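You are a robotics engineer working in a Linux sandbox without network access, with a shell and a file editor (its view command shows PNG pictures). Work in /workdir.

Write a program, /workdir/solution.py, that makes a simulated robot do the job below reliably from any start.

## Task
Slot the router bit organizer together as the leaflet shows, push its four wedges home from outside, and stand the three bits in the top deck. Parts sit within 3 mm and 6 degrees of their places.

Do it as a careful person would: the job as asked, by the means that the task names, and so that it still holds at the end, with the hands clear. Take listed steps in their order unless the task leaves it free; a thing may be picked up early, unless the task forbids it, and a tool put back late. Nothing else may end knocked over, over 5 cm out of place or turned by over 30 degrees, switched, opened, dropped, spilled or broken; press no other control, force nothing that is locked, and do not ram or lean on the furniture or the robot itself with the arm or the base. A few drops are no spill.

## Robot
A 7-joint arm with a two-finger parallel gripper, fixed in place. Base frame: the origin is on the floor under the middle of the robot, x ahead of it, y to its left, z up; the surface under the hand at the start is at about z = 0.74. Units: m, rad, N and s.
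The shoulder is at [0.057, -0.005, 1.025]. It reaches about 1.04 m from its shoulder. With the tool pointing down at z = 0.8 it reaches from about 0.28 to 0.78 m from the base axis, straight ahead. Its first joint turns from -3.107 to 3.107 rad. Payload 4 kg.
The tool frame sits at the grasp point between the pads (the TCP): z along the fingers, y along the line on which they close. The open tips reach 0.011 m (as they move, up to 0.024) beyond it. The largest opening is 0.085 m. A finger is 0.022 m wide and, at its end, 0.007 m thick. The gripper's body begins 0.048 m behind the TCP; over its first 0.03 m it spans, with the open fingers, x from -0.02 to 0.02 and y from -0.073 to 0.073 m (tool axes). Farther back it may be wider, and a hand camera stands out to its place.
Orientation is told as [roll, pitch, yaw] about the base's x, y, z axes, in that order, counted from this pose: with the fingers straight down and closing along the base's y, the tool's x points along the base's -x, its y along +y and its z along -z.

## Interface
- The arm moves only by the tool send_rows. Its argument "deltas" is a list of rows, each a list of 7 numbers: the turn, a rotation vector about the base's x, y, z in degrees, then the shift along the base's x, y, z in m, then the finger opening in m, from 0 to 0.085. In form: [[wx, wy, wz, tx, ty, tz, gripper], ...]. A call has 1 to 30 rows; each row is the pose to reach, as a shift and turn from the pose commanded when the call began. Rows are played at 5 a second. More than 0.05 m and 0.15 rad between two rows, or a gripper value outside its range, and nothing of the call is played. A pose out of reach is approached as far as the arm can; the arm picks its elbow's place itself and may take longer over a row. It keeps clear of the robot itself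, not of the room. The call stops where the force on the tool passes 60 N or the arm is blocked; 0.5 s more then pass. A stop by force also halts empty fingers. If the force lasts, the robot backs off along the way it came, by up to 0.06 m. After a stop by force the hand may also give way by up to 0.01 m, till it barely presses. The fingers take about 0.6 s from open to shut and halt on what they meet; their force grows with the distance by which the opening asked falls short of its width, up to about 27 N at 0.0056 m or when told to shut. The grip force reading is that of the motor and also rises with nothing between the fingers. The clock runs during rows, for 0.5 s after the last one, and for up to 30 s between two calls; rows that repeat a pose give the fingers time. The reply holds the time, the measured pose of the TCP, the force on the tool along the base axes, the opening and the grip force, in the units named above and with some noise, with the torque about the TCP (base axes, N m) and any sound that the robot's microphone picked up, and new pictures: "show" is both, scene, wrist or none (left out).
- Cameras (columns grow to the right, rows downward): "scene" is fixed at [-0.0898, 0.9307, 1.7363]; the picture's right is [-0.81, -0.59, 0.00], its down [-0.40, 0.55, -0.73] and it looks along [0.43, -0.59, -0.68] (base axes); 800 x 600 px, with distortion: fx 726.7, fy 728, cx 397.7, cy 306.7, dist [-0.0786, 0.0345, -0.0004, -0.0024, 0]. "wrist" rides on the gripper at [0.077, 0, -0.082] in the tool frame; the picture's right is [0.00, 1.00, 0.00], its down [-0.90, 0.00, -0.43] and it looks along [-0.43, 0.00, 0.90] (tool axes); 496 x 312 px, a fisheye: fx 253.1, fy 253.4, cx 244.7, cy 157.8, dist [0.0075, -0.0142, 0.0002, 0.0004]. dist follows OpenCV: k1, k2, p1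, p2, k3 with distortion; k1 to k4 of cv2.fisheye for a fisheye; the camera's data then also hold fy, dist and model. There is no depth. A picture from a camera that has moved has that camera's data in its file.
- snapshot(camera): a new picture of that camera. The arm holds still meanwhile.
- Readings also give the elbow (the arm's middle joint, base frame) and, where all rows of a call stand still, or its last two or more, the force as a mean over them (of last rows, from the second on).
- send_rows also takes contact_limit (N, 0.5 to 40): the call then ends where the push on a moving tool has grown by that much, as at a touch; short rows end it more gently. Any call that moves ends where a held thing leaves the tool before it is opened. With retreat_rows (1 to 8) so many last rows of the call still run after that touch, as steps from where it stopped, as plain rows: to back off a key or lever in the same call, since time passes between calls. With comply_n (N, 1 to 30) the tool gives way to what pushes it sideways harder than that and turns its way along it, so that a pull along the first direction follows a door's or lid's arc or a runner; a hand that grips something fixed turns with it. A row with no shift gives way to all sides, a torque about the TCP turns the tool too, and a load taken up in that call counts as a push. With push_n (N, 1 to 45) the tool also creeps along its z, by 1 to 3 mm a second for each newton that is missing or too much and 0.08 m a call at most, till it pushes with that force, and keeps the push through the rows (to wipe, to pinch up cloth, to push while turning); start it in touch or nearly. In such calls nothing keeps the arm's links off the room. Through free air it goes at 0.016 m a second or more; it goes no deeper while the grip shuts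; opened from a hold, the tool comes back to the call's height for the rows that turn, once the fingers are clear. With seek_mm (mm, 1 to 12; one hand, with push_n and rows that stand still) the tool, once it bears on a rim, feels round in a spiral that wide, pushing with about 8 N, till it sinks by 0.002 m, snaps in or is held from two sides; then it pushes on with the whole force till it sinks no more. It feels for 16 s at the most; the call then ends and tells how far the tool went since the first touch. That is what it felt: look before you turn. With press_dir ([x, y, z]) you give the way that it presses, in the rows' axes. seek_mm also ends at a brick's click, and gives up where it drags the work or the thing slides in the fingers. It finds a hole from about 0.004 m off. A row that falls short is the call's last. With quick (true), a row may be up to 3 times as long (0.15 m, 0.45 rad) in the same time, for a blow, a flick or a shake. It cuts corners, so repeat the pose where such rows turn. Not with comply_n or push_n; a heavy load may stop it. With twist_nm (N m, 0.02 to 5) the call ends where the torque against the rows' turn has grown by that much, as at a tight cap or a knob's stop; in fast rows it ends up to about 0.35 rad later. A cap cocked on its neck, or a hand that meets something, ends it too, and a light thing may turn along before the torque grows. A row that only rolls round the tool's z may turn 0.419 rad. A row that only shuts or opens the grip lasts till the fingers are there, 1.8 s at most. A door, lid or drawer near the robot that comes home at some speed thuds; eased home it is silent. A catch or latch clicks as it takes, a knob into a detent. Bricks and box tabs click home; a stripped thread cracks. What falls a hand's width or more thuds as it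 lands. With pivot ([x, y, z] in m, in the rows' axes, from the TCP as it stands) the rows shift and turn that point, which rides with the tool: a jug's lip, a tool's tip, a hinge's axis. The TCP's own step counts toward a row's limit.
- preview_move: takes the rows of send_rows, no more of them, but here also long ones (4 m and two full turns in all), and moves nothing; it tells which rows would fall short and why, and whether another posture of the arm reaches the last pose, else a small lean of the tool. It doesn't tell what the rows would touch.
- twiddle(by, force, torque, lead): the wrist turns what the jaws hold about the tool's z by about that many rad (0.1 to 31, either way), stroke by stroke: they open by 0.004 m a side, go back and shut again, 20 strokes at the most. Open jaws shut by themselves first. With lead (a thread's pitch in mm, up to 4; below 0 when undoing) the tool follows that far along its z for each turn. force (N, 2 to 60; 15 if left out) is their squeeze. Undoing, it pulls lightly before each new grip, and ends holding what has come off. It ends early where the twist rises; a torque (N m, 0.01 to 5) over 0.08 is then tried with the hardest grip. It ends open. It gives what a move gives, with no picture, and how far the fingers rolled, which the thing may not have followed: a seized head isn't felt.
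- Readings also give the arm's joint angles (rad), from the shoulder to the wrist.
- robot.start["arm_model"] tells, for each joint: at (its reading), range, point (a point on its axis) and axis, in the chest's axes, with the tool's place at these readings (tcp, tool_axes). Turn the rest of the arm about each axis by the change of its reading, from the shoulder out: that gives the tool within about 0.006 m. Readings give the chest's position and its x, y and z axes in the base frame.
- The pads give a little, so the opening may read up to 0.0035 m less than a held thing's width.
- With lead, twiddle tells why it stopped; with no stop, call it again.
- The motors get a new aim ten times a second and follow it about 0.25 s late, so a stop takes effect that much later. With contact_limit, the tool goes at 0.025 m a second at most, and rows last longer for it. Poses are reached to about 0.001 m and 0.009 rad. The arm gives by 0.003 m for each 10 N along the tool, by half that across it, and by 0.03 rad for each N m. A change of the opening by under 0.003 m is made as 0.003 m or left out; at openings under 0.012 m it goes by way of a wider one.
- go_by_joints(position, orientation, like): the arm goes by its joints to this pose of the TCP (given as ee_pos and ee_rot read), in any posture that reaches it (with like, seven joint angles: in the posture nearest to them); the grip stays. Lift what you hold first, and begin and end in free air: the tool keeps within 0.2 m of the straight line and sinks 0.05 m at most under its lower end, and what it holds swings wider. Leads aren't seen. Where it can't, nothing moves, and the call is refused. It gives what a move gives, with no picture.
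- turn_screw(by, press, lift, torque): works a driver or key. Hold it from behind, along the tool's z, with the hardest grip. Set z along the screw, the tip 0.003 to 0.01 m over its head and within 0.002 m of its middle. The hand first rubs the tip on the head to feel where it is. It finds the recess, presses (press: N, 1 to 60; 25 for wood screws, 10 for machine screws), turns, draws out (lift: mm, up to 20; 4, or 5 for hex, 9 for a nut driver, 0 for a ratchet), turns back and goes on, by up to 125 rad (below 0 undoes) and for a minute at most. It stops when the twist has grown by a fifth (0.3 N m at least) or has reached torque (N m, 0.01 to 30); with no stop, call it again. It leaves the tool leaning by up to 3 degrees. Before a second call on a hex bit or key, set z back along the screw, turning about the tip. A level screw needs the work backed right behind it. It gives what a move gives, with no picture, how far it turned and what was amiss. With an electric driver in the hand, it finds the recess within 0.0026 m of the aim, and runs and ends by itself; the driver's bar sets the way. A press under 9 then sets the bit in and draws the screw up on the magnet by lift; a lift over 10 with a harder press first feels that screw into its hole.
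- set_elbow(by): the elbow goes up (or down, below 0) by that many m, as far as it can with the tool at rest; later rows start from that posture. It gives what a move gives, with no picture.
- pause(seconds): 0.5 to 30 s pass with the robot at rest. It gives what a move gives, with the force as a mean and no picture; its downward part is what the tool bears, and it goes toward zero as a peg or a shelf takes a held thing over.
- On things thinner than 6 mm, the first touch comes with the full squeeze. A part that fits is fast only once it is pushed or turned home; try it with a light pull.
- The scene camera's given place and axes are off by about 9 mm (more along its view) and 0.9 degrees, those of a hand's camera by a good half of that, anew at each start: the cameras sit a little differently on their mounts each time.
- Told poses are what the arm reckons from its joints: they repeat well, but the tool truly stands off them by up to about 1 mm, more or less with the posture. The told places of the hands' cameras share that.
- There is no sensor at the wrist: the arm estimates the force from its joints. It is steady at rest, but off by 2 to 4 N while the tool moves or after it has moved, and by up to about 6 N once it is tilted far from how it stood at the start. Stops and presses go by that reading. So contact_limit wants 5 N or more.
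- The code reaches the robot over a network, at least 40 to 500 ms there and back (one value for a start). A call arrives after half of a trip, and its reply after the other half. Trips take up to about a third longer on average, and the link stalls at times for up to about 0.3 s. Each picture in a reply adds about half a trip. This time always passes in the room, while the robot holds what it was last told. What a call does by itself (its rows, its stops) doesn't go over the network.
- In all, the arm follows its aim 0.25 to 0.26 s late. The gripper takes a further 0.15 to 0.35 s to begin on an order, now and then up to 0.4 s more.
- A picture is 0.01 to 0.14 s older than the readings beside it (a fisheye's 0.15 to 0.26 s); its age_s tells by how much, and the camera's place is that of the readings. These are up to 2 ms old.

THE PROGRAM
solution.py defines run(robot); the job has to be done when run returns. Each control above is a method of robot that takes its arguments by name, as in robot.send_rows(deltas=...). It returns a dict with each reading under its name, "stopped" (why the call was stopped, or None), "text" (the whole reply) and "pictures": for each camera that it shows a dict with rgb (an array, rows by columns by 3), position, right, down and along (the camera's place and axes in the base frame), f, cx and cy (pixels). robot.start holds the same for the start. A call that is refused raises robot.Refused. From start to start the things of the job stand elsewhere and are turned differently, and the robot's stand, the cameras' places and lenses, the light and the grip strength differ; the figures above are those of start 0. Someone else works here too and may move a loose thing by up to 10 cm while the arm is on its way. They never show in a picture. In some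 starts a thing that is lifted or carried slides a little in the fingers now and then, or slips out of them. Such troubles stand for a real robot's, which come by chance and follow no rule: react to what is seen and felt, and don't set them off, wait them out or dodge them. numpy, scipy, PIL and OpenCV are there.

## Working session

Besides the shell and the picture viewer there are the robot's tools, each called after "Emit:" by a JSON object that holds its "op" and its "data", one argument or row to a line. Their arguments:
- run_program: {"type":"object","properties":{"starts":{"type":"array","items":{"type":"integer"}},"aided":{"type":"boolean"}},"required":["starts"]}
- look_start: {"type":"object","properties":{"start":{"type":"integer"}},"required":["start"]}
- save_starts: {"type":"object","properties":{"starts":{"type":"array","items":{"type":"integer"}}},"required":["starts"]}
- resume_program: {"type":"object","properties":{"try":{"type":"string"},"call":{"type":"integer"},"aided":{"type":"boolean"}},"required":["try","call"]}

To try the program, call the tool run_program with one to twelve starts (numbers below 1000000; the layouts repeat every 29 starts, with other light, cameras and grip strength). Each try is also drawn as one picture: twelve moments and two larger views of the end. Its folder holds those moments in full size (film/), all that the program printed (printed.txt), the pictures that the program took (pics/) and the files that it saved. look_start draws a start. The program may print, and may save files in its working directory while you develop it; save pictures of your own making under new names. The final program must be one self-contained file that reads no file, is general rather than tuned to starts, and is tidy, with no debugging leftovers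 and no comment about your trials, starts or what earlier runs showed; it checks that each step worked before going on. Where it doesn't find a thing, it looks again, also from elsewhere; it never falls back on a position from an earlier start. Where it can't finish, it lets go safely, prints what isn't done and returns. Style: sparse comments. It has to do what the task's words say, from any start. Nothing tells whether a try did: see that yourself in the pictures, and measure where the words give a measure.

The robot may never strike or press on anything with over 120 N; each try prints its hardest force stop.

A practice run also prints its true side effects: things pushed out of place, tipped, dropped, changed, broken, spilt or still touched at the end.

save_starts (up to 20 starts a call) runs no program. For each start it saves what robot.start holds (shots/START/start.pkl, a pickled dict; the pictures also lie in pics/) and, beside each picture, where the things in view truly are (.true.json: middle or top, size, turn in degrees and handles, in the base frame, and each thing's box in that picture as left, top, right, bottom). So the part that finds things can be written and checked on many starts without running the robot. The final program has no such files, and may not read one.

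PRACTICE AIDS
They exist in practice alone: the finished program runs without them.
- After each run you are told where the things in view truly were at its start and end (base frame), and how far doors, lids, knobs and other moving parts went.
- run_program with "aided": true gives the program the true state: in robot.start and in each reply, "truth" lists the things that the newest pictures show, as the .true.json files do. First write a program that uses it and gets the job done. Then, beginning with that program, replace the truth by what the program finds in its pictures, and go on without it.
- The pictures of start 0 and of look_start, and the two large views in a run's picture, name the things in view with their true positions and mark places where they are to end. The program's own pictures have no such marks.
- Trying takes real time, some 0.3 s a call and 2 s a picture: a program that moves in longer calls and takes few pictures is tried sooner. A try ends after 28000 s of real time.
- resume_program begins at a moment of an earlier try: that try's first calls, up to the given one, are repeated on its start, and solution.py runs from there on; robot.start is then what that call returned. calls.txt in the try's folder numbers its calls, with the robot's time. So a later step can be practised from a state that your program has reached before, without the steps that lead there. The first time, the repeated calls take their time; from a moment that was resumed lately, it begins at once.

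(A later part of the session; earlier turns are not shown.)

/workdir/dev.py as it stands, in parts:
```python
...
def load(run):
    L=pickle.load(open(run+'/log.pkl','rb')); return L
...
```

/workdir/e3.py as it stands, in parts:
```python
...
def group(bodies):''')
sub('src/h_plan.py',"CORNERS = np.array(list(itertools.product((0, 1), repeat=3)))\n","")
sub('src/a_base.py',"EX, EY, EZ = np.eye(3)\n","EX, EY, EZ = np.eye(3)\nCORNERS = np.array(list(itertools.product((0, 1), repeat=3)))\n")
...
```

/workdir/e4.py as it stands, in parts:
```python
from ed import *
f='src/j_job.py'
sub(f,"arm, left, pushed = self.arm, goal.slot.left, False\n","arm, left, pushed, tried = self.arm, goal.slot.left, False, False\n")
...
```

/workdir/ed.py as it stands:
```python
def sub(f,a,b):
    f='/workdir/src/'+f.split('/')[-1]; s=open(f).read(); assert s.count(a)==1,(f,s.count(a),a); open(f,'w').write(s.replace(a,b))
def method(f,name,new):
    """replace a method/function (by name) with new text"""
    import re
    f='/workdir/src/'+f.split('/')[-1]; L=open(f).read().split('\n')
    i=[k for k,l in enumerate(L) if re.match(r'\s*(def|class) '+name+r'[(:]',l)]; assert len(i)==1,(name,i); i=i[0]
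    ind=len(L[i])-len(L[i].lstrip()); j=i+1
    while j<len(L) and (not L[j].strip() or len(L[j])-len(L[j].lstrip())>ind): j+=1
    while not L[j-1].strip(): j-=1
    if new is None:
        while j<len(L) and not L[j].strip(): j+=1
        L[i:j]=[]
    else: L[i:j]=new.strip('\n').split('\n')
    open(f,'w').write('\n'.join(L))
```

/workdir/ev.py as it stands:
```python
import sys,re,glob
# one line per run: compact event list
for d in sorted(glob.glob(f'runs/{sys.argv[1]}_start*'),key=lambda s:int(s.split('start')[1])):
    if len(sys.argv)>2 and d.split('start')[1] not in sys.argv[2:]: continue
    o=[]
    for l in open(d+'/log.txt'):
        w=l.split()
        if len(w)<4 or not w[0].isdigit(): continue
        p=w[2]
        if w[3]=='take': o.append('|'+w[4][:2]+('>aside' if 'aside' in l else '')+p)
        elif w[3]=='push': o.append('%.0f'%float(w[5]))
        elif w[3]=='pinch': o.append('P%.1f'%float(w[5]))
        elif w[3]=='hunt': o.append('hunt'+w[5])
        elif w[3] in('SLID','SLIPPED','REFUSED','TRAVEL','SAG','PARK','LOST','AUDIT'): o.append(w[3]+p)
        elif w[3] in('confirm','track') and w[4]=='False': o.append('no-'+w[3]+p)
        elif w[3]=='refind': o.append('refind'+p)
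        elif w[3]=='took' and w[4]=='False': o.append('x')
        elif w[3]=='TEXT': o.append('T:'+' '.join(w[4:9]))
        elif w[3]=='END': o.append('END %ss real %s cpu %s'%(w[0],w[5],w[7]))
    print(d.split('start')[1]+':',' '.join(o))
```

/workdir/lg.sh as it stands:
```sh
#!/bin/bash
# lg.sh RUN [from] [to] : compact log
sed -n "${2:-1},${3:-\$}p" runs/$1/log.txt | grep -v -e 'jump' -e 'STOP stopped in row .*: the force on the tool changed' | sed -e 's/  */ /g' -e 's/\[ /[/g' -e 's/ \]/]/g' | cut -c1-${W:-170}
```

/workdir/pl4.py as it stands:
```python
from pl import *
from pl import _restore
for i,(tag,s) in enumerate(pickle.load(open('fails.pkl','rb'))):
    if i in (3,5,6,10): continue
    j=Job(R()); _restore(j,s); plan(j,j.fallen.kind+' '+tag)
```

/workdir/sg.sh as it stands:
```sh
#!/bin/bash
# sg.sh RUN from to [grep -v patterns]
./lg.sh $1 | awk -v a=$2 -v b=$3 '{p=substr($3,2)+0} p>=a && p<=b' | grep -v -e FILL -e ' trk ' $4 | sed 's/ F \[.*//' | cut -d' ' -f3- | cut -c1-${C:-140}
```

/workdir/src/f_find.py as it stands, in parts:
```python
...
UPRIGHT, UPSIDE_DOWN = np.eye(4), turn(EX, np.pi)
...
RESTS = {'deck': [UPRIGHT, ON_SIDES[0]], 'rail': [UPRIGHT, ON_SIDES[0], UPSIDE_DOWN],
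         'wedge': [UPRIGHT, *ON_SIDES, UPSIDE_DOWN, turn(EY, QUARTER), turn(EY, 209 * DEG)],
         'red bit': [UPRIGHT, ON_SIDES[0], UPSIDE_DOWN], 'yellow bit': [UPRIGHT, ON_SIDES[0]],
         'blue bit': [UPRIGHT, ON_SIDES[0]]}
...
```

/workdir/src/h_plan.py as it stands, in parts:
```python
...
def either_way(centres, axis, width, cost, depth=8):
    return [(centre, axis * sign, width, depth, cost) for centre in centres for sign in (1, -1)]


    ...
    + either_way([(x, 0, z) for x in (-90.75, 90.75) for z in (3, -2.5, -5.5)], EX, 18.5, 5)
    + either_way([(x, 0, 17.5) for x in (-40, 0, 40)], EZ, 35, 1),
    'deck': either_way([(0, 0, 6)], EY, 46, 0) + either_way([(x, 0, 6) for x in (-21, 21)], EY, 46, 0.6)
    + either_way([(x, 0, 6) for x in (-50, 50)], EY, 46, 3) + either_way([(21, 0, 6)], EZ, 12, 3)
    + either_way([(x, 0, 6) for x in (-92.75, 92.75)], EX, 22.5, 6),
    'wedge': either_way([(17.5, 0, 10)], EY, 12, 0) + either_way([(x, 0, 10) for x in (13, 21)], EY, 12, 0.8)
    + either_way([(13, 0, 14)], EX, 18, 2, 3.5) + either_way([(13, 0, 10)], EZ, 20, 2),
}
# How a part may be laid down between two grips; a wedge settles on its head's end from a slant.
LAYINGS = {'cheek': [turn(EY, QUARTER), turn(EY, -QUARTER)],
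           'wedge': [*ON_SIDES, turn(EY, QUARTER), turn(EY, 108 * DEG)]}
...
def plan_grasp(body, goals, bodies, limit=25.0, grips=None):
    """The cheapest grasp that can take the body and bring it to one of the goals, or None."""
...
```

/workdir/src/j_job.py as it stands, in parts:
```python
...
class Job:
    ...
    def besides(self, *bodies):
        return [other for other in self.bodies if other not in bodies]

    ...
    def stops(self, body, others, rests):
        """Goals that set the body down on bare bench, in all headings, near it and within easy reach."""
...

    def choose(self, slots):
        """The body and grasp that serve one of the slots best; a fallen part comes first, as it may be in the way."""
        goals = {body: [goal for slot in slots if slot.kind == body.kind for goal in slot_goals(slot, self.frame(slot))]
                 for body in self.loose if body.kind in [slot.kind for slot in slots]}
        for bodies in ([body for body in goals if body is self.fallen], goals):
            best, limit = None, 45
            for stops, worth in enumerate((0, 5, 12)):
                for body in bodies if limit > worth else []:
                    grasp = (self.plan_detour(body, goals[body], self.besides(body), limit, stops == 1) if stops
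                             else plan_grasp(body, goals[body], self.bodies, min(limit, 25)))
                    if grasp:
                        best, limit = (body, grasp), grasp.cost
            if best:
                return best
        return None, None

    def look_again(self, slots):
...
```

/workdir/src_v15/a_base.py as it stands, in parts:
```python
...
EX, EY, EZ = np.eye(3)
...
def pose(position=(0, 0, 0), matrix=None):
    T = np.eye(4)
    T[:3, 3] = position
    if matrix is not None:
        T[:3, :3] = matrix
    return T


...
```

Emit:
{"op": "run_program", "data": {
  "starts": [30,31,36,37,38,49,53,57,44,55,34,39],
  "aided": true
}}

```text
start 30: the program ran to its end; ended at 787 s after 441 calls; force stops 0; side effects: none; picture: runs/017_start30/film.png
truly, at the start (base frame, m): organizer floor middle [0.328, 0.417, 0.748], turned -46.0 degrees; stepped cheek middle [0.174, 0.591, 0.798], turned -45.0 degrees; stepped cheek middle [0.132, 0.634, 0.798], turned -45.0 degrees; notched rail middle [0.01, 0.719, 0.758], turned -14.0 degrees; drilled deck middle [0.447, 0.107, 0.746], turned -33.0 degrees; locking wedge middle [0.451, 0.474, 0.751], turned 153.0 degrees; locking wedge middle [0.568, 0.23, 0.75], turned -52.0 degrees; drilled deck middle [0.559, 0.147, 0.746], turned -45.0 degrees; locking wedge middle [0.537, 0.351, 0.75], turned 44.0 degrees; locking wedge middle [0.418, 0.298, 0.752], turned 160.0 degrees; red router bit middle [0.632, 0.233, 0.762], turned 59.0 degrees; yellow router bit middle [0.515, 0.296, 0.765], turned -56.0 degrees; blue router bit middle [0.69, 0.135, 0.766], turned 35.0 degrees
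truly, at the end (base frame, m): organizer floor middle [0.328, 0.417, 0.748], turned -46.0 degrees; stepped cheek middle [0.273, 0.469, 0.798], turned -46.0 degrees; stepped cheek middle [0.377, 0.361, 0.798], turned -46.0 degrees; notched rail middle [0.29, 0.381, 0.772], turned -46.0 degrees; drilled deck middle [0.35, 0.439, 0.83], turned -46.0 degrees; locking wedge middle [0.296, 0.495, 0.846], turned 134.0 degrees; locking wedge middle [0.253, 0.454, 0.812], turned 134.0 degrees; drilled deck middle [0.308, 0.398, 0.796], turned -46.0 degrees; locking wedge middle [0.361, 0.342, 0.812], turned -46.0 degrees; locking wedge middle [0.404, 0.384, 0.846], turned -46.0 degrees; red router bit middle [0.321, 0.469, 0.83], turned 103.0 degrees; yellow router bit middle [0.35, 0.439, 0.833], turned -41.0 degrees; blue router bit middle [0.38, 0.409, 0.834], turned 83.0 degrees; leaflet middle [0.626, 0.54, 0.873], turned -38.0 degrees
The organizer is built and the bits stand in it.

start 31: the program ran to its end; ended at 757 s after 357 calls; force stops 0; side effects: none; picture: runs/017_start31/film.png
truly, at the start (base frame, m): organizer floor middle [0.46, 0.159, 0.748], turned -94.0 degrees; stepped cheek middle [0.492, 0.345, 0.798], turned -90.0 degrees; stepped cheek middle [0.492, 0.405, 0.798], turned -90.0 degrees; notched rail middle [0.418, 0.517, 0.758], turned 52.0 degrees; drilled deck middle [0.321, -0.304, 0.746], turned -82.0 degrees; locking wedge middle [0.592, -0.02, 0.752], turned 87.0 degrees; locking wedge middle [0.416, -0.056, 0.752], turned 132.0 degrees; drilled deck middle [0.437, -0.247, 0.746], turned -84.0 degrees; locking wedge middle [0.542, -0.005, 0.752], turned 97.0 degrees; locking wedge middle [0.377, 0.004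, 0.751], turned 178.0 degrees; red router bit middle [0.554, -0.317, 0.762], turned 12.0 degrees; yellow router bit middle [0.499, -0.054, 0.767], turned -1.0 degrees; blue router bit middle [0.376, -0.108, 0.766], turned -27.0 degrees
truly, at the end (base frame, m): organizer floor middle [0.46, 0.16, 0.748], turned -94.0 degrees; stepped cheek middle [0.462, 0.235, 0.798], turned -94.0 degrees; stepped cheek middle [0.452, 0.085, 0.798], turned -94.0 degrees; notched rail middle [0.408, 0.163, 0.772], turned 86.0 degrees; drilled deck middle [0.492, 0.158, 0.83], turned -94.0 degrees; locking wedge middle [0.437, 0.24, 0.812], turned 86.0 degrees; locking wedge middle [0.496, 0.235, 0.846], turned 86.0 degrees; drilled deck middle [0.433, 0.162, 0.796], turned -94.0 degrees; locking wedge middle [0.428, 0.084, 0.812], turned -94.0 degrees; locking wedge middle [0.487, 0.08, 0.846], turned -94.0 degrees; red router bit middle [0.495, 0.199, 0.83], turned 68.0 degrees; yellow router bit middle [0.492, 0.157, 0.833], turned 25.0 degrees; blue router bit middle [0.489, 0.115, 0.834], turned 14.0 degrees; leaflet middle [0.744, 0.226, 0.873], turned -93.0 degrees
The organizer is built and the bits stand in it.

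start 36: the program ran to its end; ended at 233 s after 107 calls; force stops 0; side effects: none; picture: runs/017_start36/film.png
truly, at the start (base frame, m): organizer floor middle [0.271, 0.497, 0.748], turned -135.0 degrees; stepped cheek middle [0.174, 0.591, 0.798], turned -45.0 degrees; stepped cheek middle [0.132, 0.634, 0.798], turned -45.0 degrees; notched rail middle [0.05, 0.687, 0.758], turned -96.0 degrees; drilled deck middle [0.521, 0.094, 0.746], turned 144.0 degrees; locking wedge middle [0.445, 0.42, 0.752], turned -45.0 degrees; locking wedge middle [0.78, 0.26, 0.75], turned -75.0 degrees; drilled deck middle [0.612, 0.183, 0.746], turned -65.0 degrees; locking wedge middle [0.412, 0.245, 0.751], turned 38.0 degrees; locking wedge middle [0.55, 0.465, 0.75], turned -26.0 degrees; red router bit middle [0.391, 0.374, 0.764], turned 30.0 degrees; yellow router bit middle [0.422, 0.34, 0.767], turned -134.0 degrees; blue router bit middle [0.304, 0.352, 0.768], turned 153.0 degrees
truly, at the end (base frame, m): organizer floor middle [0.272, 0.497, 0.748], turned -135.0 degrees; stepped cheek middle [0.221, 0.441, 0.799], turned 45.0 degrees; stepped cheek middle [0.328, 0.547, 0.799], turned 45.0 degrees; notched rail middle [0.227, 0.583, 0.753], turned -135.0 degrees; drilled deck middle [0.521, 0.094, 0.746], turned 144.0 degrees; locking wedge middle [0.445, 0.42, 0.752], turned -45.0 degrees; locking wedge middle [0.78, 0.26, 0.75], turned -75.0 degrees; drilled deck middle [0.612, 0.183, 0.746], turned -65.0 degrees; locking wedge middle [0.412, 0.245, 0.751], turned 38.0 degrees; locking wedge middle [0.55, 0.465, 0.75], turned -26.0 degrees; red router bit middle [0.391, 0.374, 0.764], turned 30.0 degrees; yellow router bit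 middle [0.422, 0.34, 0.767], turned -134.0 degrees; blue router bit middle [0.304, 0.352, 0.768], turned 153.0 degrees
Stopped: the rail lies where it cannot be gripped.
Not done: rail, lower deck, top deck, lower wedge of the left cheek, lower wedge of the right cheek, top wedge of the left cheek, top wedge of the right cheek, red bit, yellow bit, blue bit

start 37: the program ran to its end; ended at 698 s after 342 calls; force stops 0; side effects: none; picture: runs/017_start37/film.png
truly, at the start (base frame, m): organizer floor middle [0.31, 0.457, 0.748], turned 46.0 degrees; stepped cheek middle [0.139, 0.627, 0.798], turned -45.0 degrees; stepped cheek middle [0.097, 0.669, 0.798], turned -45.0 degrees; notched rail middle [0.157, 0.53, 0.759], turned -145.0 degrees; drilled deck middle [0.339, 0.184, 0.746], turned 136.0 degrees; locking wedge middle [0.421, 0.391, 0.752], turned -145.0 degrees; locking wedge middle [0.456, 0.353, 0.751], turned -33.0 degrees; drilled deck middle [0.538, 0.156, 0.746], turned 54.0 degrees; locking wedge middle [0.417, 0.321, 0.751], turned -81.0 degrees; locking wedge middle [0.651, 0.163, 0.75], turned 66.0 degrees; red router bit middle [0.787, 0.256, 0.762], turned -84.0 degrees; yellow router bit middle [0.494, 0.278, 0.765], turned 70.0 degrees; blue router bit middle [0.537, 0.318, 0.766], turned -33.0 degrees; leaflet middle [0.52, 0.665, 0.873], turned -62.0 degrees
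truly, at the end (base frame, m): organizer floor middle [0.311, 0.456, 0.748], turned 46.0 degrees; stepped cheek middle [0.261, 0.399, 0.798], turned 46.0 degrees; stepped cheek middle [0.365, 0.507, 0.798], turned 46.0 degrees; notched rail middle [0.348, 0.419, 0.772], turned -134.0 degrees; drilled deck middle [0.288, 0.478, 0.83], turned -134.0 degrees; locking wedge middle [0.277, 0.381, 0.812], turned -134.0 degrees; locking wedge middle [0.342, 0.533, 0.846], turned 46.0 degrees; drilled deck middle [0.331, 0.436, 0.796], turned 46.0 degrees; locking wedge middle [0.235, 0.421, 0.846], turned -134.0 degrees; locking wedge middle [0.384, 0.492, 0.812], turned 46.0 degrees; red router bit middle [0.259, 0.448, 0.83], turned -53.0 degrees; yellow router bit middle [0.289, 0.478, 0.833], turned 100.0 degrees; blue router bit middle [0.317, 0.508, 0.834], turned -2.0 degrees; leaflet middle [0.52, 0.665, 0.873], turned -62.0 degrees
The organizer is built and the bits stand in it.

start 38: the program ran to its end; ended at 593 s after 338 calls; force stops 0; side effects: none; picture: runs/017_start38/film.png
truly, at the start (base frame, m): organizer floor middle [0.503, 0.236, 0.748], turned -85.0 degrees; stepped cheek middle [0.541, 0.395, 0.798], turned -90.0 degrees; stepped cheek middle [0.541, 0.455, 0.798], turned -90.0 degrees; notched rail middle [0.536, 0.601, 0.758], turned -92.0 degrees; drilled deck middle [0.385, -0.266, 0.746], turned -78.0 degrees; locking wedge middle [0.752, -0.098, 0.75], turned 135.0 degrees; locking wedge middle [0.566, 0.039, 0.752], turned -175.0 degrees; drilled deck middle [0.555, -0.174, 0.746], turned 115.0 degrees; locking wedge middle [0.755, -0.168, 0.75], turned 169.0 degrees; locking wedge middle [0.399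, 0.075, 0.75], turned 104.0 degrees; red router bit middle [0.578, 0.079, 0.764], turned 82.0 degrees; yellow router bit middle [0.676, 0.157, 0.765], turned 77.0 degrees; blue router bit middle [0.649, 0.087, 0.766], turned -70.0 degrees
truly, at the end (base frame, m): organizer floor middle [0.501, 0.237, 0.748], turned -85.0 degrees; stepped cheek middle [0.492, 0.312, 0.798], turned -86.0 degrees; stepped cheek middle [0.503, 0.162, 0.798], turned -85.0 degrees; notched rail middle [0.449, 0.233, 0.772], turned 94.0 degrees; drilled deck middle [0.532, 0.239, 0.83], turned -86.0 degrees; locking wedge middle [0.467, 0.312, 0.812], turned 94.0 degrees; locking wedge middle [0.479, 0.158, 0.812], turned -86.0 degrees; drilled deck middle [0.473, 0.235, 0.796], turned 95.0 degrees; locking wedge middle [0.538, 0.162, 0.846], turned -86.0 degrees; locking wedge middle [0.526, 0.316, 0.846], turned 94.0 degrees; red router bit middle [0.528, 0.281, 0.83], turned 101.0 degrees; yellow router bit middle [0.532, 0.239, 0.833], turned 97.0 degrees; blue router bit middle [0.535, 0.197, 0.834], turned -51.0 degrees; leaflet middle [0.871, 0.153, 0.873], turned -86.0 degrees
The organizer is built and the bits stand in it.

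start 49: the program ran to its end; ended at 794 s after 353 calls; force stops 0; side effects: none; picture: runs/017_start49/film.png
truly, at the start (base frame, m): organizer floor middle [0.33, 0.5, 0.748], turned 136.0 degrees; stepped cheek middle [0.174, 0.591, 0.798], turned -45.0 degrees; stepped cheek middle [0.132, 0.634, 0.798], turned -45.0 degrees; notched rail middle [0.072, 0.797, 0.758], turned -92.0 degrees; drilled deck middle [0.433, 0.122, 0.746], turned -43.0 degrees; locking wedge middle [0.67, 0.372, 0.75], turned 94.0 degrees; locking wedge middle [0.237, 0.299, 0.75], turned -28.0 degrees; drilled deck middle [0.51, 0.27, 0.747], turned 166.0 degrees; locking wedge middle [0.721, 0.318, 0.75], turned -87.0 degrees; locking wedge middle [0.61, 0.076, 0.75], turned 18.0 degrees; red router bit middle [0.706, 0.468, 0.762], turned -162.0 degrees; yellow router bit middle [0.657, 0.207, 0.765], turned 114.0 degrees; blue router bit middle [0.558, 0.125, 0.766], turned 49.0 degrees; leaflet middle [0.534, 0.666, 0.873], turned -39.0 degrees
truly, at the end (base frame, m): organizer floor middle [0.329, 0.499, 0.748], turned 136.0 degrees; stepped cheek middle [0.273, 0.549, 0.798], turned -44.0 degrees; stepped cheek middle [0.381, 0.444, 0.798], turned -44.0 degrees; notched rail middle [0.293, 0.462, 0.772], turned -44.0 degrees; drilled deck middle [0.352, 0.522, 0.83], turned -44.0 degrees; locking wedge middle [0.296, 0.576, 0.846], turned 136.0 degrees; locking wedge middle [0.366, 0.425, 0.812], turned -44.0 degrees; drilled deck middle [0.31, 0.479, 0.796], turned 136.0 degrees; locking wedge middle [0.407, 0.468, 0.846], turned -44.0 degrees; locking wedge middle [0.254, 0.534, 0.812], turned 136.0 degrees; red router bit middle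 [0.322, 0.551, 0.83], turned -117.0 degrees; yellow router bit middle [0.352, 0.522, 0.833], turned 160.0 degrees; blue router bit middle [0.382, 0.493, 0.834], turned 94.0 degrees; leaflet middle [0.534, 0.666, 0.873], turned -39.0 degrees
The organizer is built and the bits stand in it.

start 53: the program ran to its end; ended at 645 s after 345 calls; force stops 0; side effects: none; picture: runs/017_start53/film.png
truly, at the start (base frame, m): organizer floor middle [0.24, 0.509, 0.748], turned 128.0 degrees; stepped cheek middle [0.139, 0.627, 0.798], turned -45.0 degrees; stepped cheek middle [0.097, 0.669, 0.798], turned -45.0 degrees; notched rail middle [0.011, 0.723, 0.758], turned 87.0 degrees; drilled deck middle [0.389, 0.18, 0.746], turned -39.0 degrees; locking wedge middle [0.447, 0.475, 0.751], turned -111.0 degrees; locking wedge middle [0.655, 0.38, 0.75], turned 149.0 degrees; drilled deck middle [0.502, 0.183, 0.746], turned -48.0 degrees; locking wedge middle [0.389, 0.292, 0.75], turned 37.0 degrees; locking wedge middle [0.543, 0.239, 0.75], turned -86.0 degrees; red router bit middle [0.637, 0.458, 0.762], turned 14.0 degrees; yellow router bit middle [0.72, 0.414, 0.765], turned -18.0 degrees; blue router bit middle [0.698, 0.313, 0.766], turned -4.0 degrees
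truly, at the end (base frame, m): organizer floor middle [0.24, 0.509, 0.748], turned 127.0 degrees; stepped cheek middle [0.192, 0.566, 0.798], turned -53.0 degrees; stepped cheek middle [0.282, 0.446, 0.798], turned -53.0 degrees; notched rail middle [0.198, 0.477, 0.772], turned 127.0 degrees; drilled deck middle [0.265, 0.527, 0.83], turned -53.0 degrees; locking wedge middle [0.171, 0.554, 0.812], turned 127.0 degrees; locking wedge middle [0.311, 0.465, 0.846], turned -51.0 degrees; drilled deck middle [0.217, 0.491, 0.796], turned -53.0 degrees; locking wedge middle [0.218, 0.589, 0.846], turned 127.0 degrees; locking wedge middle [0.265, 0.429, 0.812], turned -53.0 degrees; red router bit middle [0.24, 0.56, 0.83], turned 66.0 degrees; yellow router bit middle [0.265, 0.527, 0.833], turned 19.0 degrees; blue router bit middle [0.29, 0.494, 0.834], turned 48.0 degrees
The organizer is built and the bits stand in it.

start 57: the program ran to its end; ended at 690 s after 350 calls; force stops 0; side effects: none; picture: runs/017_start57/film.png
truly, at the start (base frame, m): organizer floor middle [0.437, -0.003, 0.748], turned -89.0 degrees; stepped cheek middle [0.491, 0.245, 0.798], turned -90.0 degrees; stepped cheek middle [0.491, 0.305, 0.798], turned -90.0 degrees; notched rail middle [0.536, 0.404, 0.758], turned -160.0 degrees; drilled deck middle [0.367, -0.353, 0.746], turned -85.0 degrees; locking wedge middle [0.563, 0.074, 0.752], turned 38.0 degrees; locking wedge middle [0.753, -0.316, 0.75], turned 123.0 degrees; drilled deck middle [0.488, -0.276, 0.746], turned -85.0 degrees; locking wedge middle [0.577, 0.148, 0.752], turned 160.0 degrees; locking wedge middle [0.557, -0.471, 0.75], turned 55.0 degrees; red router bit middle [0.738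, -0.2, 0.762], turned -154.0 degrees; yellow router bit middle [0.552, -0.364, 0.765], turned 123.0 degrees; blue router bit middle [0.637, -0.01, 0.766], turned -173.0 degrees; leaflet middle [0.811, 0.118, 0.873], turned -82.0 degrees
truly, at the end (base frame, m): organizer floor middle [0.435, -0.003, 0.748], turned -88.0 degrees; stepped cheek middle [0.43, 0.072, 0.798], turned -88.0 degrees; stepped cheek middle [0.434, -0.078, 0.798], turned -88.0 degrees; notched rail middle [0.383, -0.005, 0.772], turned 91.0 degrees; drilled deck middle [0.466, -0.002, 0.83], turned -89.0 degrees; locking wedge middle [0.464, 0.076, 0.846], turned 90.0 degrees; locking wedge middle [0.468, -0.079, 0.846], turned -88.0 degrees; drilled deck middle [0.407, -0.004, 0.796], turned -88.0 degrees; locking wedge middle [0.409, -0.081, 0.812], turned -88.0 degrees; locking wedge middle [0.405, 0.074, 0.812], turned 92.0 degrees; red router bit middle [0.466, 0.039, 0.83], turned -137.0 degrees; yellow router bit middle [0.467, -0.001, 0.833], turned 155.0 degrees; blue router bit middle [0.468, -0.044, 0.834], turned -171.0 degrees; leaflet middle [0.811, 0.118, 0.873], turned -82.0 degrees
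The organizer is built and the bits stand in it.

start 44: the program ran to its end; ended at 533 s after 271 calls; force stops 0; side effects: none; picture: runs/017_start44/film.png
truly, at the start (base frame, m): organizer floor middle [0.365, 0.411, 0.748], turned 164.0 degrees; stepped cheek middle [0.21, 0.485, 0.798], turned -45.0 degrees; stepped cheek middle [0.167, 0.528, 0.798], turned -45.0 degrees; notched rail middle [0.064, 0.691, 0.758], turned -136.0 degrees; drilled deck middle [0.483, 0.016, 0.746], turned -51.0 degrees; locking wedge middle [0.79, 0.064, 0.75], turned 179.0 degrees; locking wedge middle [0.571, 0.318, 0.75], turned -5.0 degrees; drilled deck middle [0.622, 0.114, 0.746], turned -62.0 degrees; locking wedge middle [0.249, 0.246, 0.75], turned 76.0 degrees; locking wedge middle [0.313, 0.222, 0.751], turned 20.0 degrees; red router bit middle [0.768, 0.24, 0.762], turned -71.0 degrees; yellow router bit middle [0.483, 0.237, 0.767], turned 180.0 degrees; blue router bit middle [0.546, 0.159, 0.751], turned 127.0 degrees
truly, at the end (base frame, m): organizer floor middle [0.365, 0.41, 0.748], turned 164.0 degrees; stepped cheek middle [0.292, 0.427, 0.799], turned -16.0 degrees; stepped cheek middle [0.436, 0.387, 0.798], turned -16.0 degrees; notched rail middle [0.351, 0.36, 0.772], turned 164.0 degrees; drilled deck middle [0.373, 0.44, 0.83], turned -16.0 degrees; locking wedge middle [0.811, 0.086, 0.747], turned -5.0 degrees; locking wedge middle [0.432, 0.363, 0.812], turned -16.0 degrees; drilled deck middle [0.357, 0.383, 0.796], turned -16.0 degrees; locking wedge middle [0.283, 0.404, 0.812], turned 164.0 degrees; locking wedge middle [0.448, 0.42, 0.846], turned -16.0 degrees; red router bit middle [0.768, 0.24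, 0.762], turned -71.0 degrees; yellow router bit middle [0.483, 0.237, 0.767], turned 180.0 degrees; blue router bit middle [0.54, 0.165, 0.748], turned 133.0 degrees
Stopped: the wedge lies where it cannot be gripped.
Not done: top wedge of the left cheek, red bit, yellow bit, blue bit

start 55: the program ran to its end; ended at 670 s after 354 calls; force stops 0; side effects: none; picture: runs/017_start55/film.png
truly, at the start (base frame, m): organizer floor middle [0.35, 0.491, 0.748], turned -45.0 degrees; stepped cheek middle [0.174, 0.662, 0.798], turned -45.0 degrees; stepped cheek middle [0.132, 0.705, 0.798], turned -45.0 degrees; notched rail middle [0.153, 0.456, 0.758], turned 127.0 degrees; drilled deck middle [0.503, 0.105, 0.746], turned 128.0 degrees; locking wedge middle [0.473, 0.533, 0.751], turned -152.0 degrees; locking wedge middle [0.541, 0.41, 0.75], turned 114.0 degrees; drilled deck middle [0.591, 0.249, 0.746], turned 48.0 degrees; locking wedge middle [0.261, 0.368, 0.75], turned 56.0 degrees; locking wedge middle [0.747, 0.252, 0.75], turned 99.0 degrees; red router bit middle [0.3, 0.332, 0.762], turned 162.0 degrees; yellow router bit middle [0.584, 0.348, 0.765], turned -170.0 degrees; blue router bit middle [0.707, 0.194, 0.766], turned 131.0 degrees
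truly, at the end (base frame, m): organizer floor middle [0.35, 0.491, 0.748], turned -45.0 degrees; stepped cheek middle [0.294, 0.541, 0.798], turned -45.0 degrees; stepped cheek middle [0.401, 0.436, 0.798], turned -45.0 degrees; notched rail middle [0.314, 0.454, 0.772], turned 135.0 degrees; drilled deck middle [0.372, 0.514, 0.83], turned 135.0 degrees; locking wedge middle [0.317, 0.568, 0.846], turned 135.0 degrees; locking wedge middle [0.275, 0.526, 0.812], turned 135.0 degrees; drilled deck middle [0.331, 0.471, 0.796], turned 135.0 degrees; locking wedge middle [0.386, 0.417, 0.812], turned -45.0 degrees; locking wedge middle [0.427, 0.459, 0.846], turned -45.0 degrees; red router bit middle [0.343, 0.543, 0.83], turned 162.0 degrees; yellow router bit middle [0.373, 0.514, 0.833], turned -140.0 degrees; blue router bit middle [0.402, 0.485, 0.834], turned 162.0 degrees; leaflet middle [0.479, 0.764, 0.873], turned -55.0 degrees
The organizer is built and the bits stand in it.

start 34: the program ran to its end; ended at 611 s after 338 calls; force stops 0; side effects: none; picture: runs/017_start34/film.png
truly, at the start (base frame, m): organizer floor middle [0.501, 0.042, 0.748], turned -101.0 degrees; stepped cheek middle [0.441, 0.345, 0.798], turned -90.0 degrees; stepped cheek middle [0.441, 0.405, 0.798], turned -90.0 degrees; notched rail middle [0.51, 0.491, 0.758], turned -177.0 degrees; drilled deck middle [0.312, -0.108, 0.746], turned -82.0 degrees; locking wedge middle [0.517, -0.326, 0.75], turned -104.0 degrees; locking wedge middle [0.521, -0.138, 0.75], turned 69.0 degrees; drilled deck middle [0.39, -0.2, 0.746], turned -91.0 degrees; locking wedge middle [0.589, -0.362, 0.75], turned 0.0 degrees; locking wedge middle [0.29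, -0.272, 0.75], turned 130.0 degrees; red router bit middle [0.646, -0.33, 0.762], turned -133.0 degrees; yellow router bit middle [0.47, -0.151, 0.765], turned 72.0 degrees; blue router bit middle [0.458, -0.275, 0.766], turned 142.0 degrees; leaflet middle [0.751, 0.033, 0.873], turned -95.0 degrees
truly, at the end (base frame, m): organizer floor middle [0.501, 0.042, 0.748], turned -101.0 degrees; stepped cheek middle [0.512, 0.116, 0.798], turned -101.0 degrees; stepped cheek middle [0.484, -0.031, 0.798], turned -101.0 degrees; notched rail middle [0.45, 0.052, 0.772], turned 79.0 degrees; drilled deck middle [0.532, 0.036, 0.83], turned -101.0 degrees; locking wedge middle [0.517, -0.04, 0.846], turned -101.0 degrees; locking wedge middle [0.488, 0.124, 0.812], turned 79.0 degrees; drilled deck middle [0.474, 0.047, 0.796], turned -101.0 degrees; locking wedge middle [0.46, -0.029, 0.812], turned -101.0 degrees; locking wedge middle [0.546, 0.112, 0.846], turned 79.0 degrees; red router bit middle [0.539, 0.077, 0.83], turned -99.0 degrees; yellow router bit middle [0.531, 0.036, 0.833], turned 90.0 degrees; blue router bit middle [0.523, -0.006, 0.834], turned 177.0 degrees; leaflet middle [0.751, 0.033, 0.873], turned -95.0 degrees
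The organizer is built and the bits stand in it.

start 39: the program ran to its end; ended at 1094 s after 507 calls; force stops 0; side effects: none; picture: runs/017_start39/film.png
truly, at the start (base frame, m): organizer floor middle [0.337, 0.5, 0.748], turned 35.0 degrees; stepped cheek middle [0.174, 0.662, 0.798], turned -45.0 degrees; stepped cheek middle [0.132, 0.705, 0.798], turned -45.0 degrees; notched rail middle [0.147, 0.81, 0.758], turned -136.0 degrees; drilled deck middle [0.469, 0.159, 0.746], turned -37.0 degrees; locking wedge middle [0.483, 0.407, 0.752], turned 10.0 degrees; locking wedge middle [0.742, 0.216, 0.75], turned -171.0 degrees; drilled deck middle [0.5, 0.257, 0.746], turned -46.0 degrees; locking wedge middle [0.27, 0.326, 0.75], turned 23.0 degrees; locking wedge middle [0.599, 0.295, 0.75], turned 137.0 degrees; red router bit middle [0.651, 0.22, 0.762], turned 163.0 degrees; yellow router bit middle [0.656, 0.288, 0.765], turned -52.0 degrees; blue router bit middle [0.555, 0.512, 0.766], turned -160.0 degrees
truly, at the end (base frame, m): organizer floor middle [0.339, 0.5, 0.748], turned 35.0 degrees; stepped cheek middle [0.279, 0.455, 0.798], turned 35.0 degrees; stepped cheek middle [0.402, 0.54, 0.799], turned 35.0 degrees; notched rail middle [0.368, 0.457, 0.772], turned -145.0 degrees; drilled deck middle [0.321, 0.526, 0.83], turned 35.0 degrees; locking wedge middle [0.418, 0.521, 0.812], turned 35.0 degrees; locking wedge middle [0.257, 0.482, 0.846], turned -143.0 degrees; drilled deck middle [0.355, 0.477, 0.796], turned 35.0 degrees; locking wedge middle [0.385, 0.57, 0.846], turned 35.0 degrees; locking wedge middle [0.29, 0.432, 0.812], turned -145.0 degrees; red router bit middle [0.287, 0.503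, 0.83], turned -147.0 degrees; yellow router bit middle [0.321, 0.527, 0.833], turned -17.0 degrees; blue router bit middle [0.356, 0.551, 0.834], turned 15.0 degrees
The organizer is built and the bits stand in it.
```

```bash
cd /workdir; python ev.py 017; ./sg.sh 017_start36 27 60 "-e track"; ./sg.sh 017_start44 76 120 "-e track" | tail -32
```

```text
30: |chp9 0 |chp18 2 |rap27 0 SLIDp34 |dep36 0 |dep45 27 -0 |wep54 no-confirmp57 x |wep57 13 P29.5 |wep65 12 P29.5 |wep73 no-confirmp74 refindp77 x |wep77 12 P29.5 |we>asidep85 |wep90 SLIPPEDp94 refindp97 |wep97 SLIPPEDp101 refindp104 |we>asidep104 |we>asidep109 |wep114 12 P29.5 |blp122 2 |yep131 2 |rep140 1 AUDITp149 END 787s real 1029 cpu 97
31: |chp9 1 |chp18 1 |rap27 0 |dep36 0 |dep45 -0 |wep54 12 P29.6 |wep62 12 P29.6 |wep70 12 P29.6 |wep78 12 P29.6 |yep86 30 30 3 3 2 |rep95 2 |blp104 1 AUDITp113 END 756s real 916 cpu 70
34: |chp9 1 |chp18 2 |rap27 SLIDp32 -2 |dep36 0 |dep45 1 |wep54 12 P29.6 |wep62 12 P29.6 |wep70 12 P29.6 |wep78 12 P29.6 |blp86 1 |yep95 1 |rep104 1 AUDITp113 END 611s real 854 cpu 75
36: |chp9 SLIDp14 1 |chp18 0 |rap27 T:heard: thud SLIPPEDp31 hunt0.32 refindp34 hunt0.67 refindp37 hunt0.68 refindp40 END 233s real 458 cpu 73
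37: |chp9 1 |chp18 1 |rap27 0 |dep36 -0 |dep45 -0 |wep54 12 P29.6 |wep62 13 P29.6 |wep70 no-confirmp72 refindp75 x |wep75 12 P29.6 |wep83 12 P29.6 |yep91 2 |blp100 1 |rep109 1 AUDITp118 END 698s real 941 cpu 89
38: |chp12 1 |chp21 12 1 |rap30 0 |dep39 0 |dep48 1 |wep57 12 P29.5 |wep65 12 P29.5 |wep73 11 P29.5 |wep81 13 P29.5 |rep89 0 |yep98 1 |blp107 0 SLIDp114 AUDITp116 END 593s real 778 cpu 66
39: |chp9 2 |chp18 SLIPPEDp22 hunt0.63 refindp25 |chp25 1 |ra>asidep34 SLIPPEDp38 hunt0.23 refindp41 |ra>asidep41 |rap46 0 |dep55 0 |dep64 SLIDp69 0 |wep73 12 P29.6 |wep81 13 P29.6 |wep89 12 P29.6 |wep97 12 P29.6 |yep105 2 |rep114 1 |blp123 SLIPPEDp127 refindp130 |bl>asidep130 |bl>asidep135 |blp140 T:heard: thud SLIPPEDp144 refindp147 |bl>asidep147 no-confirmp148 refindp151 x |bl>asidep151 |blp156 2 AUDITp165 END 1094s real 1292 cpu 160
44: |chp9 1 |chp18 1 |rap27 0 |dep36 0 |dep45 0 |wep54 12 P29.5 |wep62 SLIPPEDp66 refindp69 |wep69 12 P29.5 |wep77 12 P29.5 refindp88 |we>asidep88 x refindp92 END 533s real 799 cpu 102
49: |chp9 1 |chp18 1 |rap27 0 |dep36 0 |dep45 0 |wep54 12 P29.6 |wep62 12 P29.6 |wep70 12 P29.6 |we>asidep78 |wep83 12 P29.6 |yep91 1 |blp100 1 |rep109 -0 AUDITp118 END 794s real 959 cpu 81
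53: |chp9 -0 |chp18 1 |rap27 -1 |dep36 -0 |dep45 0 |wep54 12 P29.7 |wep62 12 P29.7 |wep70 13 P29.7 |wep78 12 P29.7 |blp86 0 |rep95 0 |yep104 2 AUDITp113 END 645s real 829 cpu 75
55: |chp9 1 |chp18 0 |rap27 -0 |dep36 0 |dep45 1 |wep54 12 P29.7 |wep62 13 P29.7 |wep70 13 P29.7 |we>asidep78 |wep83 12 P29.7 |blp91 1 |rep100 1 |yep109 2 AUDITp118 END 670s real 884 cpu 74
57: |chp9 2 |chp18 1 |rap27 0 |dep36 SLIDp41 0 |dep45 x |dep47 no-confirmp48 hunt0.78 refindp51 x |dep51 0 |wep60 13 P29.6 |wep68 12 P29.6 |wep76 12 P29.6 |wep84 SAGp89 12 P29.6 |yep92 1 |blp101 -1 |rep110 0 AUDITp119 END 690s real 863 cpu 69
p27 conf s [0.52 0.68 0.8 0.]
p27 confirm True [0.01 0.32 -0.06 0.3 0.22 0.11] z 742.3
p27 adopt right cheek astray 0.66 short -0.08
p27 take rail [51. 688. 757.] cost 0.4 lean 8 open 30/24 seat [26.4 0. 34.4] -> rail
p28 conf s [0.77 0.91 0.88 0.]
p28 confirm True [-0.9 1.5 0.03 0.93 0.43 0.04] z 739.0
p29 conf s [0.85 0.79 0.97 0.]
p29 confirm True [0.12 -0.14 0.37 0.13 -0.22 -0.06] z 739.8
p30 conf s [0.82 0.78 0.96 0.]
p30 confirm True [-0.08 -0.05 0.38 0.07 -0.1 -0.01] z 740.0
p31 gripped d [-0.31 -0.19 -0.07 -0.05 -0.04 0.42] s 0.81
p31 took True opening 12.1
p31 STOP stopped in row 12: the held thing left the tool; the commanded pose is now the measured on
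p31 TEXT heard: thud
p31 SLIPPED
p34 hunt s 0.32
p34 refind rail True [227. 584. 752.] [-0.01 1. 0.07]
p37 hunt s 0.67
p37 refind rail True [227. 584. 752.] [-0. -0.93 0.36]
p40 hunt s 0.68
p40 refind rail True [227. 584. 752.] [0. -0.94 0.35]
p40 END real 458 cpu 73
p76 miss astray 0.53 short 12.45
p77 pinch opening 29.5
p77 adopt lower wedge of the left cheek astray 0.53 short -0.5
p77 take wedge [311. 223. 752.] cost 1.2 lean 3 open 30/24 seat [17.5 0. 27.1] -> top wedge of the right cheek
p78 conf s [0.77 0.88 0.88 0.]
p78 confirm True [-0.3 -1.24 -0.05 0.56 -0.09 0.53] z 740.4
p79 conf s [0.77 0.76 0.93 0.]
p79 confirm True [0.12 -0.04 -0.15 0.64 -0.1 0.91] z 740.2
p80 conf s [0.5 0.41 0.9 0.]
p80 confirm True [0.04 -0.01 -1.34 0.01 0.44 0.05] z 739.0
p81 gripped d [-0.14 -0.17 0.33 -0.11 -0.05 0.29] s 0.41
p81 took True opening 11.5
p82 miss astray 19.73 short 38.14
p83 miss astray 1.58 short 30.72
p83 push short 12.3 off [12.3 0.45 1.01] rot [0.24 0.12 -0.21]
p84 miss astray 1.09 short 12.66
p85 pinch opening 29.5
p85 adopt top wedge of the right cheek astray 1.09 short -0.5
p88 refind wedge True [807. 85. 752.] [0.05 -0.02 -1.]
p88 take wedge [807. 85. 752.] cost 21.6 lean 33 open 30/24 seat [3.3 0. -14.6] -> aside
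p89 conf s [0.69 0.68 0.9 11.]
p89 confirm True [-1.94 -0.64 6.26 -0.75 28.6 1.58] z 739.4
p89 took False opening 85.1
p92 refind wedge True [810. 86. 747.] [0.48 -0.02 -0.88]
p92 END real 799 cpu 102
```

```bash
cd /workdir && cat > t4.py <<'EOF'
import pickle,sys,numpy as np
d=pickle.load(open(f'runs/{sys.argv[1]}/dev.pkl','rb')); name=sys.argv[2]; c=np.array(eval(sys.argv[3])); last=None
for i,L in enumerate(d['looks']):
    for t in L['truth'] or []:
        if name in t['name'] and np.linalg.norm(t['centre'][:2]-c)<float(sys.argv[4]):
            v=(t['centre'],t['yaw'],t['tilt'])
            if v!=last: print('p%d'%(i+1),v,t['foot_top_z'])
            last=v
EOF
python t4.py 017_start44 wedge "[.8,.07]" .1; grep -n "take wedge\|refind" runs/017_start44/log.txt | cut -c1-150;  python t4.py 017_start36 rail "[.2,.6]" .1; python rv.py 017_start36 "[31,32,33]" 3 1; cp v/a.jpg v/a20.jpg;  python rv.py 017_start44 "[85,86,88]" 3 1; python -c "
import cv2,numpy as np
cv2.imwrite('v/a.jpg',np.vstack([cv2.imread('v/a20.jpg'),cv2.imread('v/a.jpg')]))"
```

```text
p1 ([0.79, 0.064, 0.75], 179.0, 0) [0.74, 0.76]
p67 ([0.811, 0.086, 0.747], -5.0, 151) [0.727, 0.766]
151:262 c138 p54  take wedge [570. 317. 750.] cost 0.1 lean 1 open 30/24 seat [17.5  0.  27. ] -> lower wedge of the right cheek
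177:319 c169 p62  take wedge [788.  63. 751.] cost 0.9 lean 9 open 30/24 seat [19.9  0.  28.1] -> lower wedge of the left cheek
191:355 c191 p69   refind wedge True [810.  85. 747.] [ 0.47  0.01 -0.88]
193:355 c191 p69  take wedge [248. 247. 751.] cost 1.0 lean 1 open 30/24 seat [17.5  0.  27. ] -> lower wedge of the left cheek
218:416 c221 p77  take wedge [311. 223. 752.] cost 1.2 lean 3 open 30/24 seat [17.5  0.  27.1] -> top wedge of the right cheek
247:493 c260 p88   refind wedge True [807.  85. 752.] [ 0.05 -0.02 -1.  ]
249:493 c260 p88  take wedge [807.  85. 752.] cost 21.6 lean 33 open 30/24 seat [  3.3   0.  -14.6] -> aside
257:524 c270 p92   refind wedge True [810.  86. 747.] [ 0.48 -0.02 -0.88]
p32 ([0.227, 0.583, 0.753], -135.0, 66) [0.74, 0.765]
```

View /workdir/v/a.jpg

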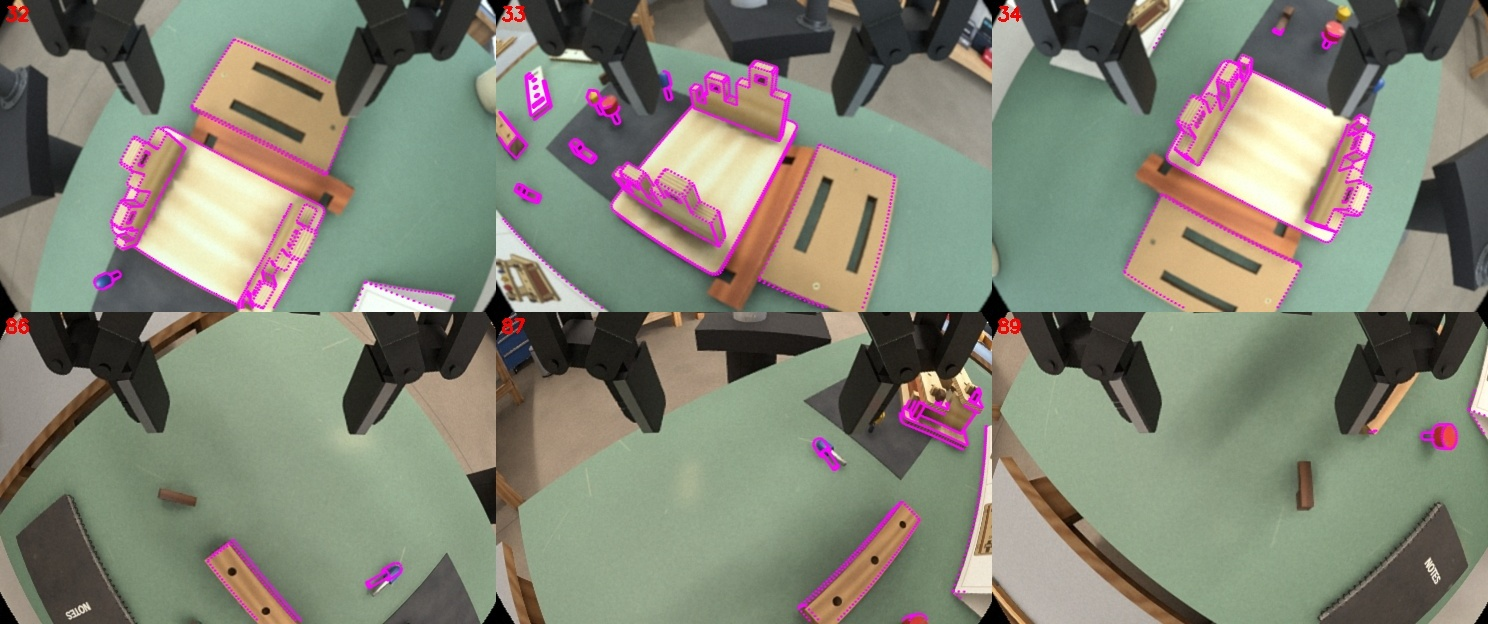

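```bash
cd /workdir && ./sg.sh 017_start39 34 47 "-e track -e conf" | cut -c1-130; python - <<'EOF'
from ed import *
sub('h_plan.py','''    + either_way([(x, 0, 17.5) for x in (-40, 0, 40)], EZ, 35, 1),
''','''    + either_way([(x, 0, 17.5) for x in (-40, 0, 40)], EZ, 35, 1)
    + either_way([(x, 0, 17.5) for x in (-93, -58, -20, 20, 58, 93)], EZ, 35, 4),
''')
sub('h_plan.py','''    + either_way([(x, 0, 6) for x in (-50, 50)], EY, 46, 3) + either_way([(21, 0, 6)], EZ, 12, 3)
''','''    + either_way([(x, 0, 6) for x in (-50, 50)], EY, 46, 3) + either_way([(x, 0, 6) for x in (-92, 92)], EY, 46, 6)
    + either_way([(x, y, 6) for x in (-94, -21, 21, 94) for y in (-10, 10)], EZ, 12, 4)
''')
sub('h_plan.py','''    + either_way([(13, 0, 14)], EX, 18, 2, 3.5) + either_way([(13, 0, 10)], EZ, 20, 2),
''','''    + either_way([(13, 0, 14)], EX, 18, 2, 3.5) + either_way([(13, 0, 10)], EZ, 20, 2)
    + either_way([(x, 0, 4.5) for x in (-18, -8, 2)], EY, 12, 5) + either_way([(0, 0, 4)], EX, 43.2, 5),
''')
sub('j_job.py','''    def choose(self, slots):
''','''    def plan_clearing(self, body):
        """A grasp that just brings the body into the open, as near to upright as may be."""
        others = self.besides(body)
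        rests = RESTS.get(body.kind, [UPRIGHT]) + LAYINGS.get(body.kind, [])
        grasps = [plan_grasp(body, list(self.stops(body, others, [rest])), others + [body], 40) for rest in rests]
        return min(filter(None, grasps), key=lambda grasp: grasp.cost - 5 * grasp.goal.pose[2, 2], default=None)

    def choose(self, slots):
''')
sub('j_job.py','''            if best:
                return best
        return None, None
''','''            for body in bodies:
                grasp = None if best else self.plan_clearing(body)
                best = (body, grasp) if grasp else best
            if best:
                return best
        return None, None
''')
EOF
grep FILL runs/017_start36/log.txt | tail -1; grep FILL runs/017_start44/log.txt | tail -1; python pl4.py
```

```text
p34 adopt right cheek astray 0.85 short 1.05
p34 take rail [147. 811. 758.] cost 4.5 lean 22 open 30/24 seat [32.8 0. 33.5] -> aside
p38 gripped d [-0.03 0.33 0.05 0.18 0.01 0.21] s 0.88
p38 took True opening 12.0
p38 STOP stopped in row 5: the held thing left the tool; the commanded pose is now the measured one
p38 SLIPPED
p41 hunt s 0.23
p41 refind rail True [137. 795. 758.] [-0. 0.01 1.]
p41 take rail [137. 795. 758.] cost 3.7 lean 22 open 30/24 seat [-32.8 0. 33.5] -> aside
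p45 gripped d [-0.13 0.47 -0.19 0.18 -0.01 0.21] s 0.84
p45 took True opening 12.0
p46 inhand d [0.42 0. 0.43 0. -0.07 0.] s [0.8 0.8]
p46 take rail [113. 645. 772.] cost 0.0 lean 0 open 30/24 seat [28. 0. 34.5] -> rail
224 c106 p40 FILL 7 ['rail']
524 c270 p92 FILL 20 ['top wedge of the left cheek']
blue bit start10:23 r1 R0.74 FAIL 10s
rail start25:5 r2 R0.52 rail c0.9 l8/8 o20 [ 0.63  0.08 -1.  ] 6s | rail c30.3 l45/45 o37 [0.74 0.16 0.  ] 6s | rail c15.9 l30/60 o23 [0.08 0.61 1.  ] 7s | rail c0.0 l1/0 o30 slot 0s
wedge start12:19 r4 R0.68 FAIL 7s
wedge start23:18 r5 R0.59 wedg c0.0 l1/1 o30 [ 0.    0.48 -0.87] 5s | wedg c0.0 l1/1 o30 [ 0.    0.48 -0.87] 5s | wedg c0.0 l1/1 o30 [ 0.    0.48 -0.87] 5s | wedg c0.0 l1/1 o30 [ 0.    0.48 -0.87] 5s
blue bit start21:26 r1 R0.53 blue c17.0 l0/0 o64 [0.53 0.29 0.  ] 26s | blue c9.5 l38/52 o34 [0.55 0.27 1.  ] 1s | blue c0.2 l0/0 o34 slot 0s
wedge start14:30 r5 R0.74 wedg c0.0 l1/1 o30 [ 0.43  0.58 -0.87] 5s | wedg c0.0 l1/1 o30 [ 0.43  0.58 -0.87] 4s | wedg c0.0 l1/1 o30 [ 0.43  0.58 -0.87] 5s | wedg c0.0 l1/1 o30 [ 0.43  0.58 -0.87] 4s
wedge start17:21 r5 R0.65 FAIL 6s
rail start22:4 r2 R0.69 rail c0.1 l0/0 o30 [-0.03  0.64 -1.  ] 5s | rail c0.1 l0/0 o30 [-0.03  0.65 -1.  ] 6s | rail c0.1 l0/0 o30 [-0.03  0.65 -1.  ] 6s | rail c0.1 l0/0 o30 [-0.03  0.65 -1.  ] 6s
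```

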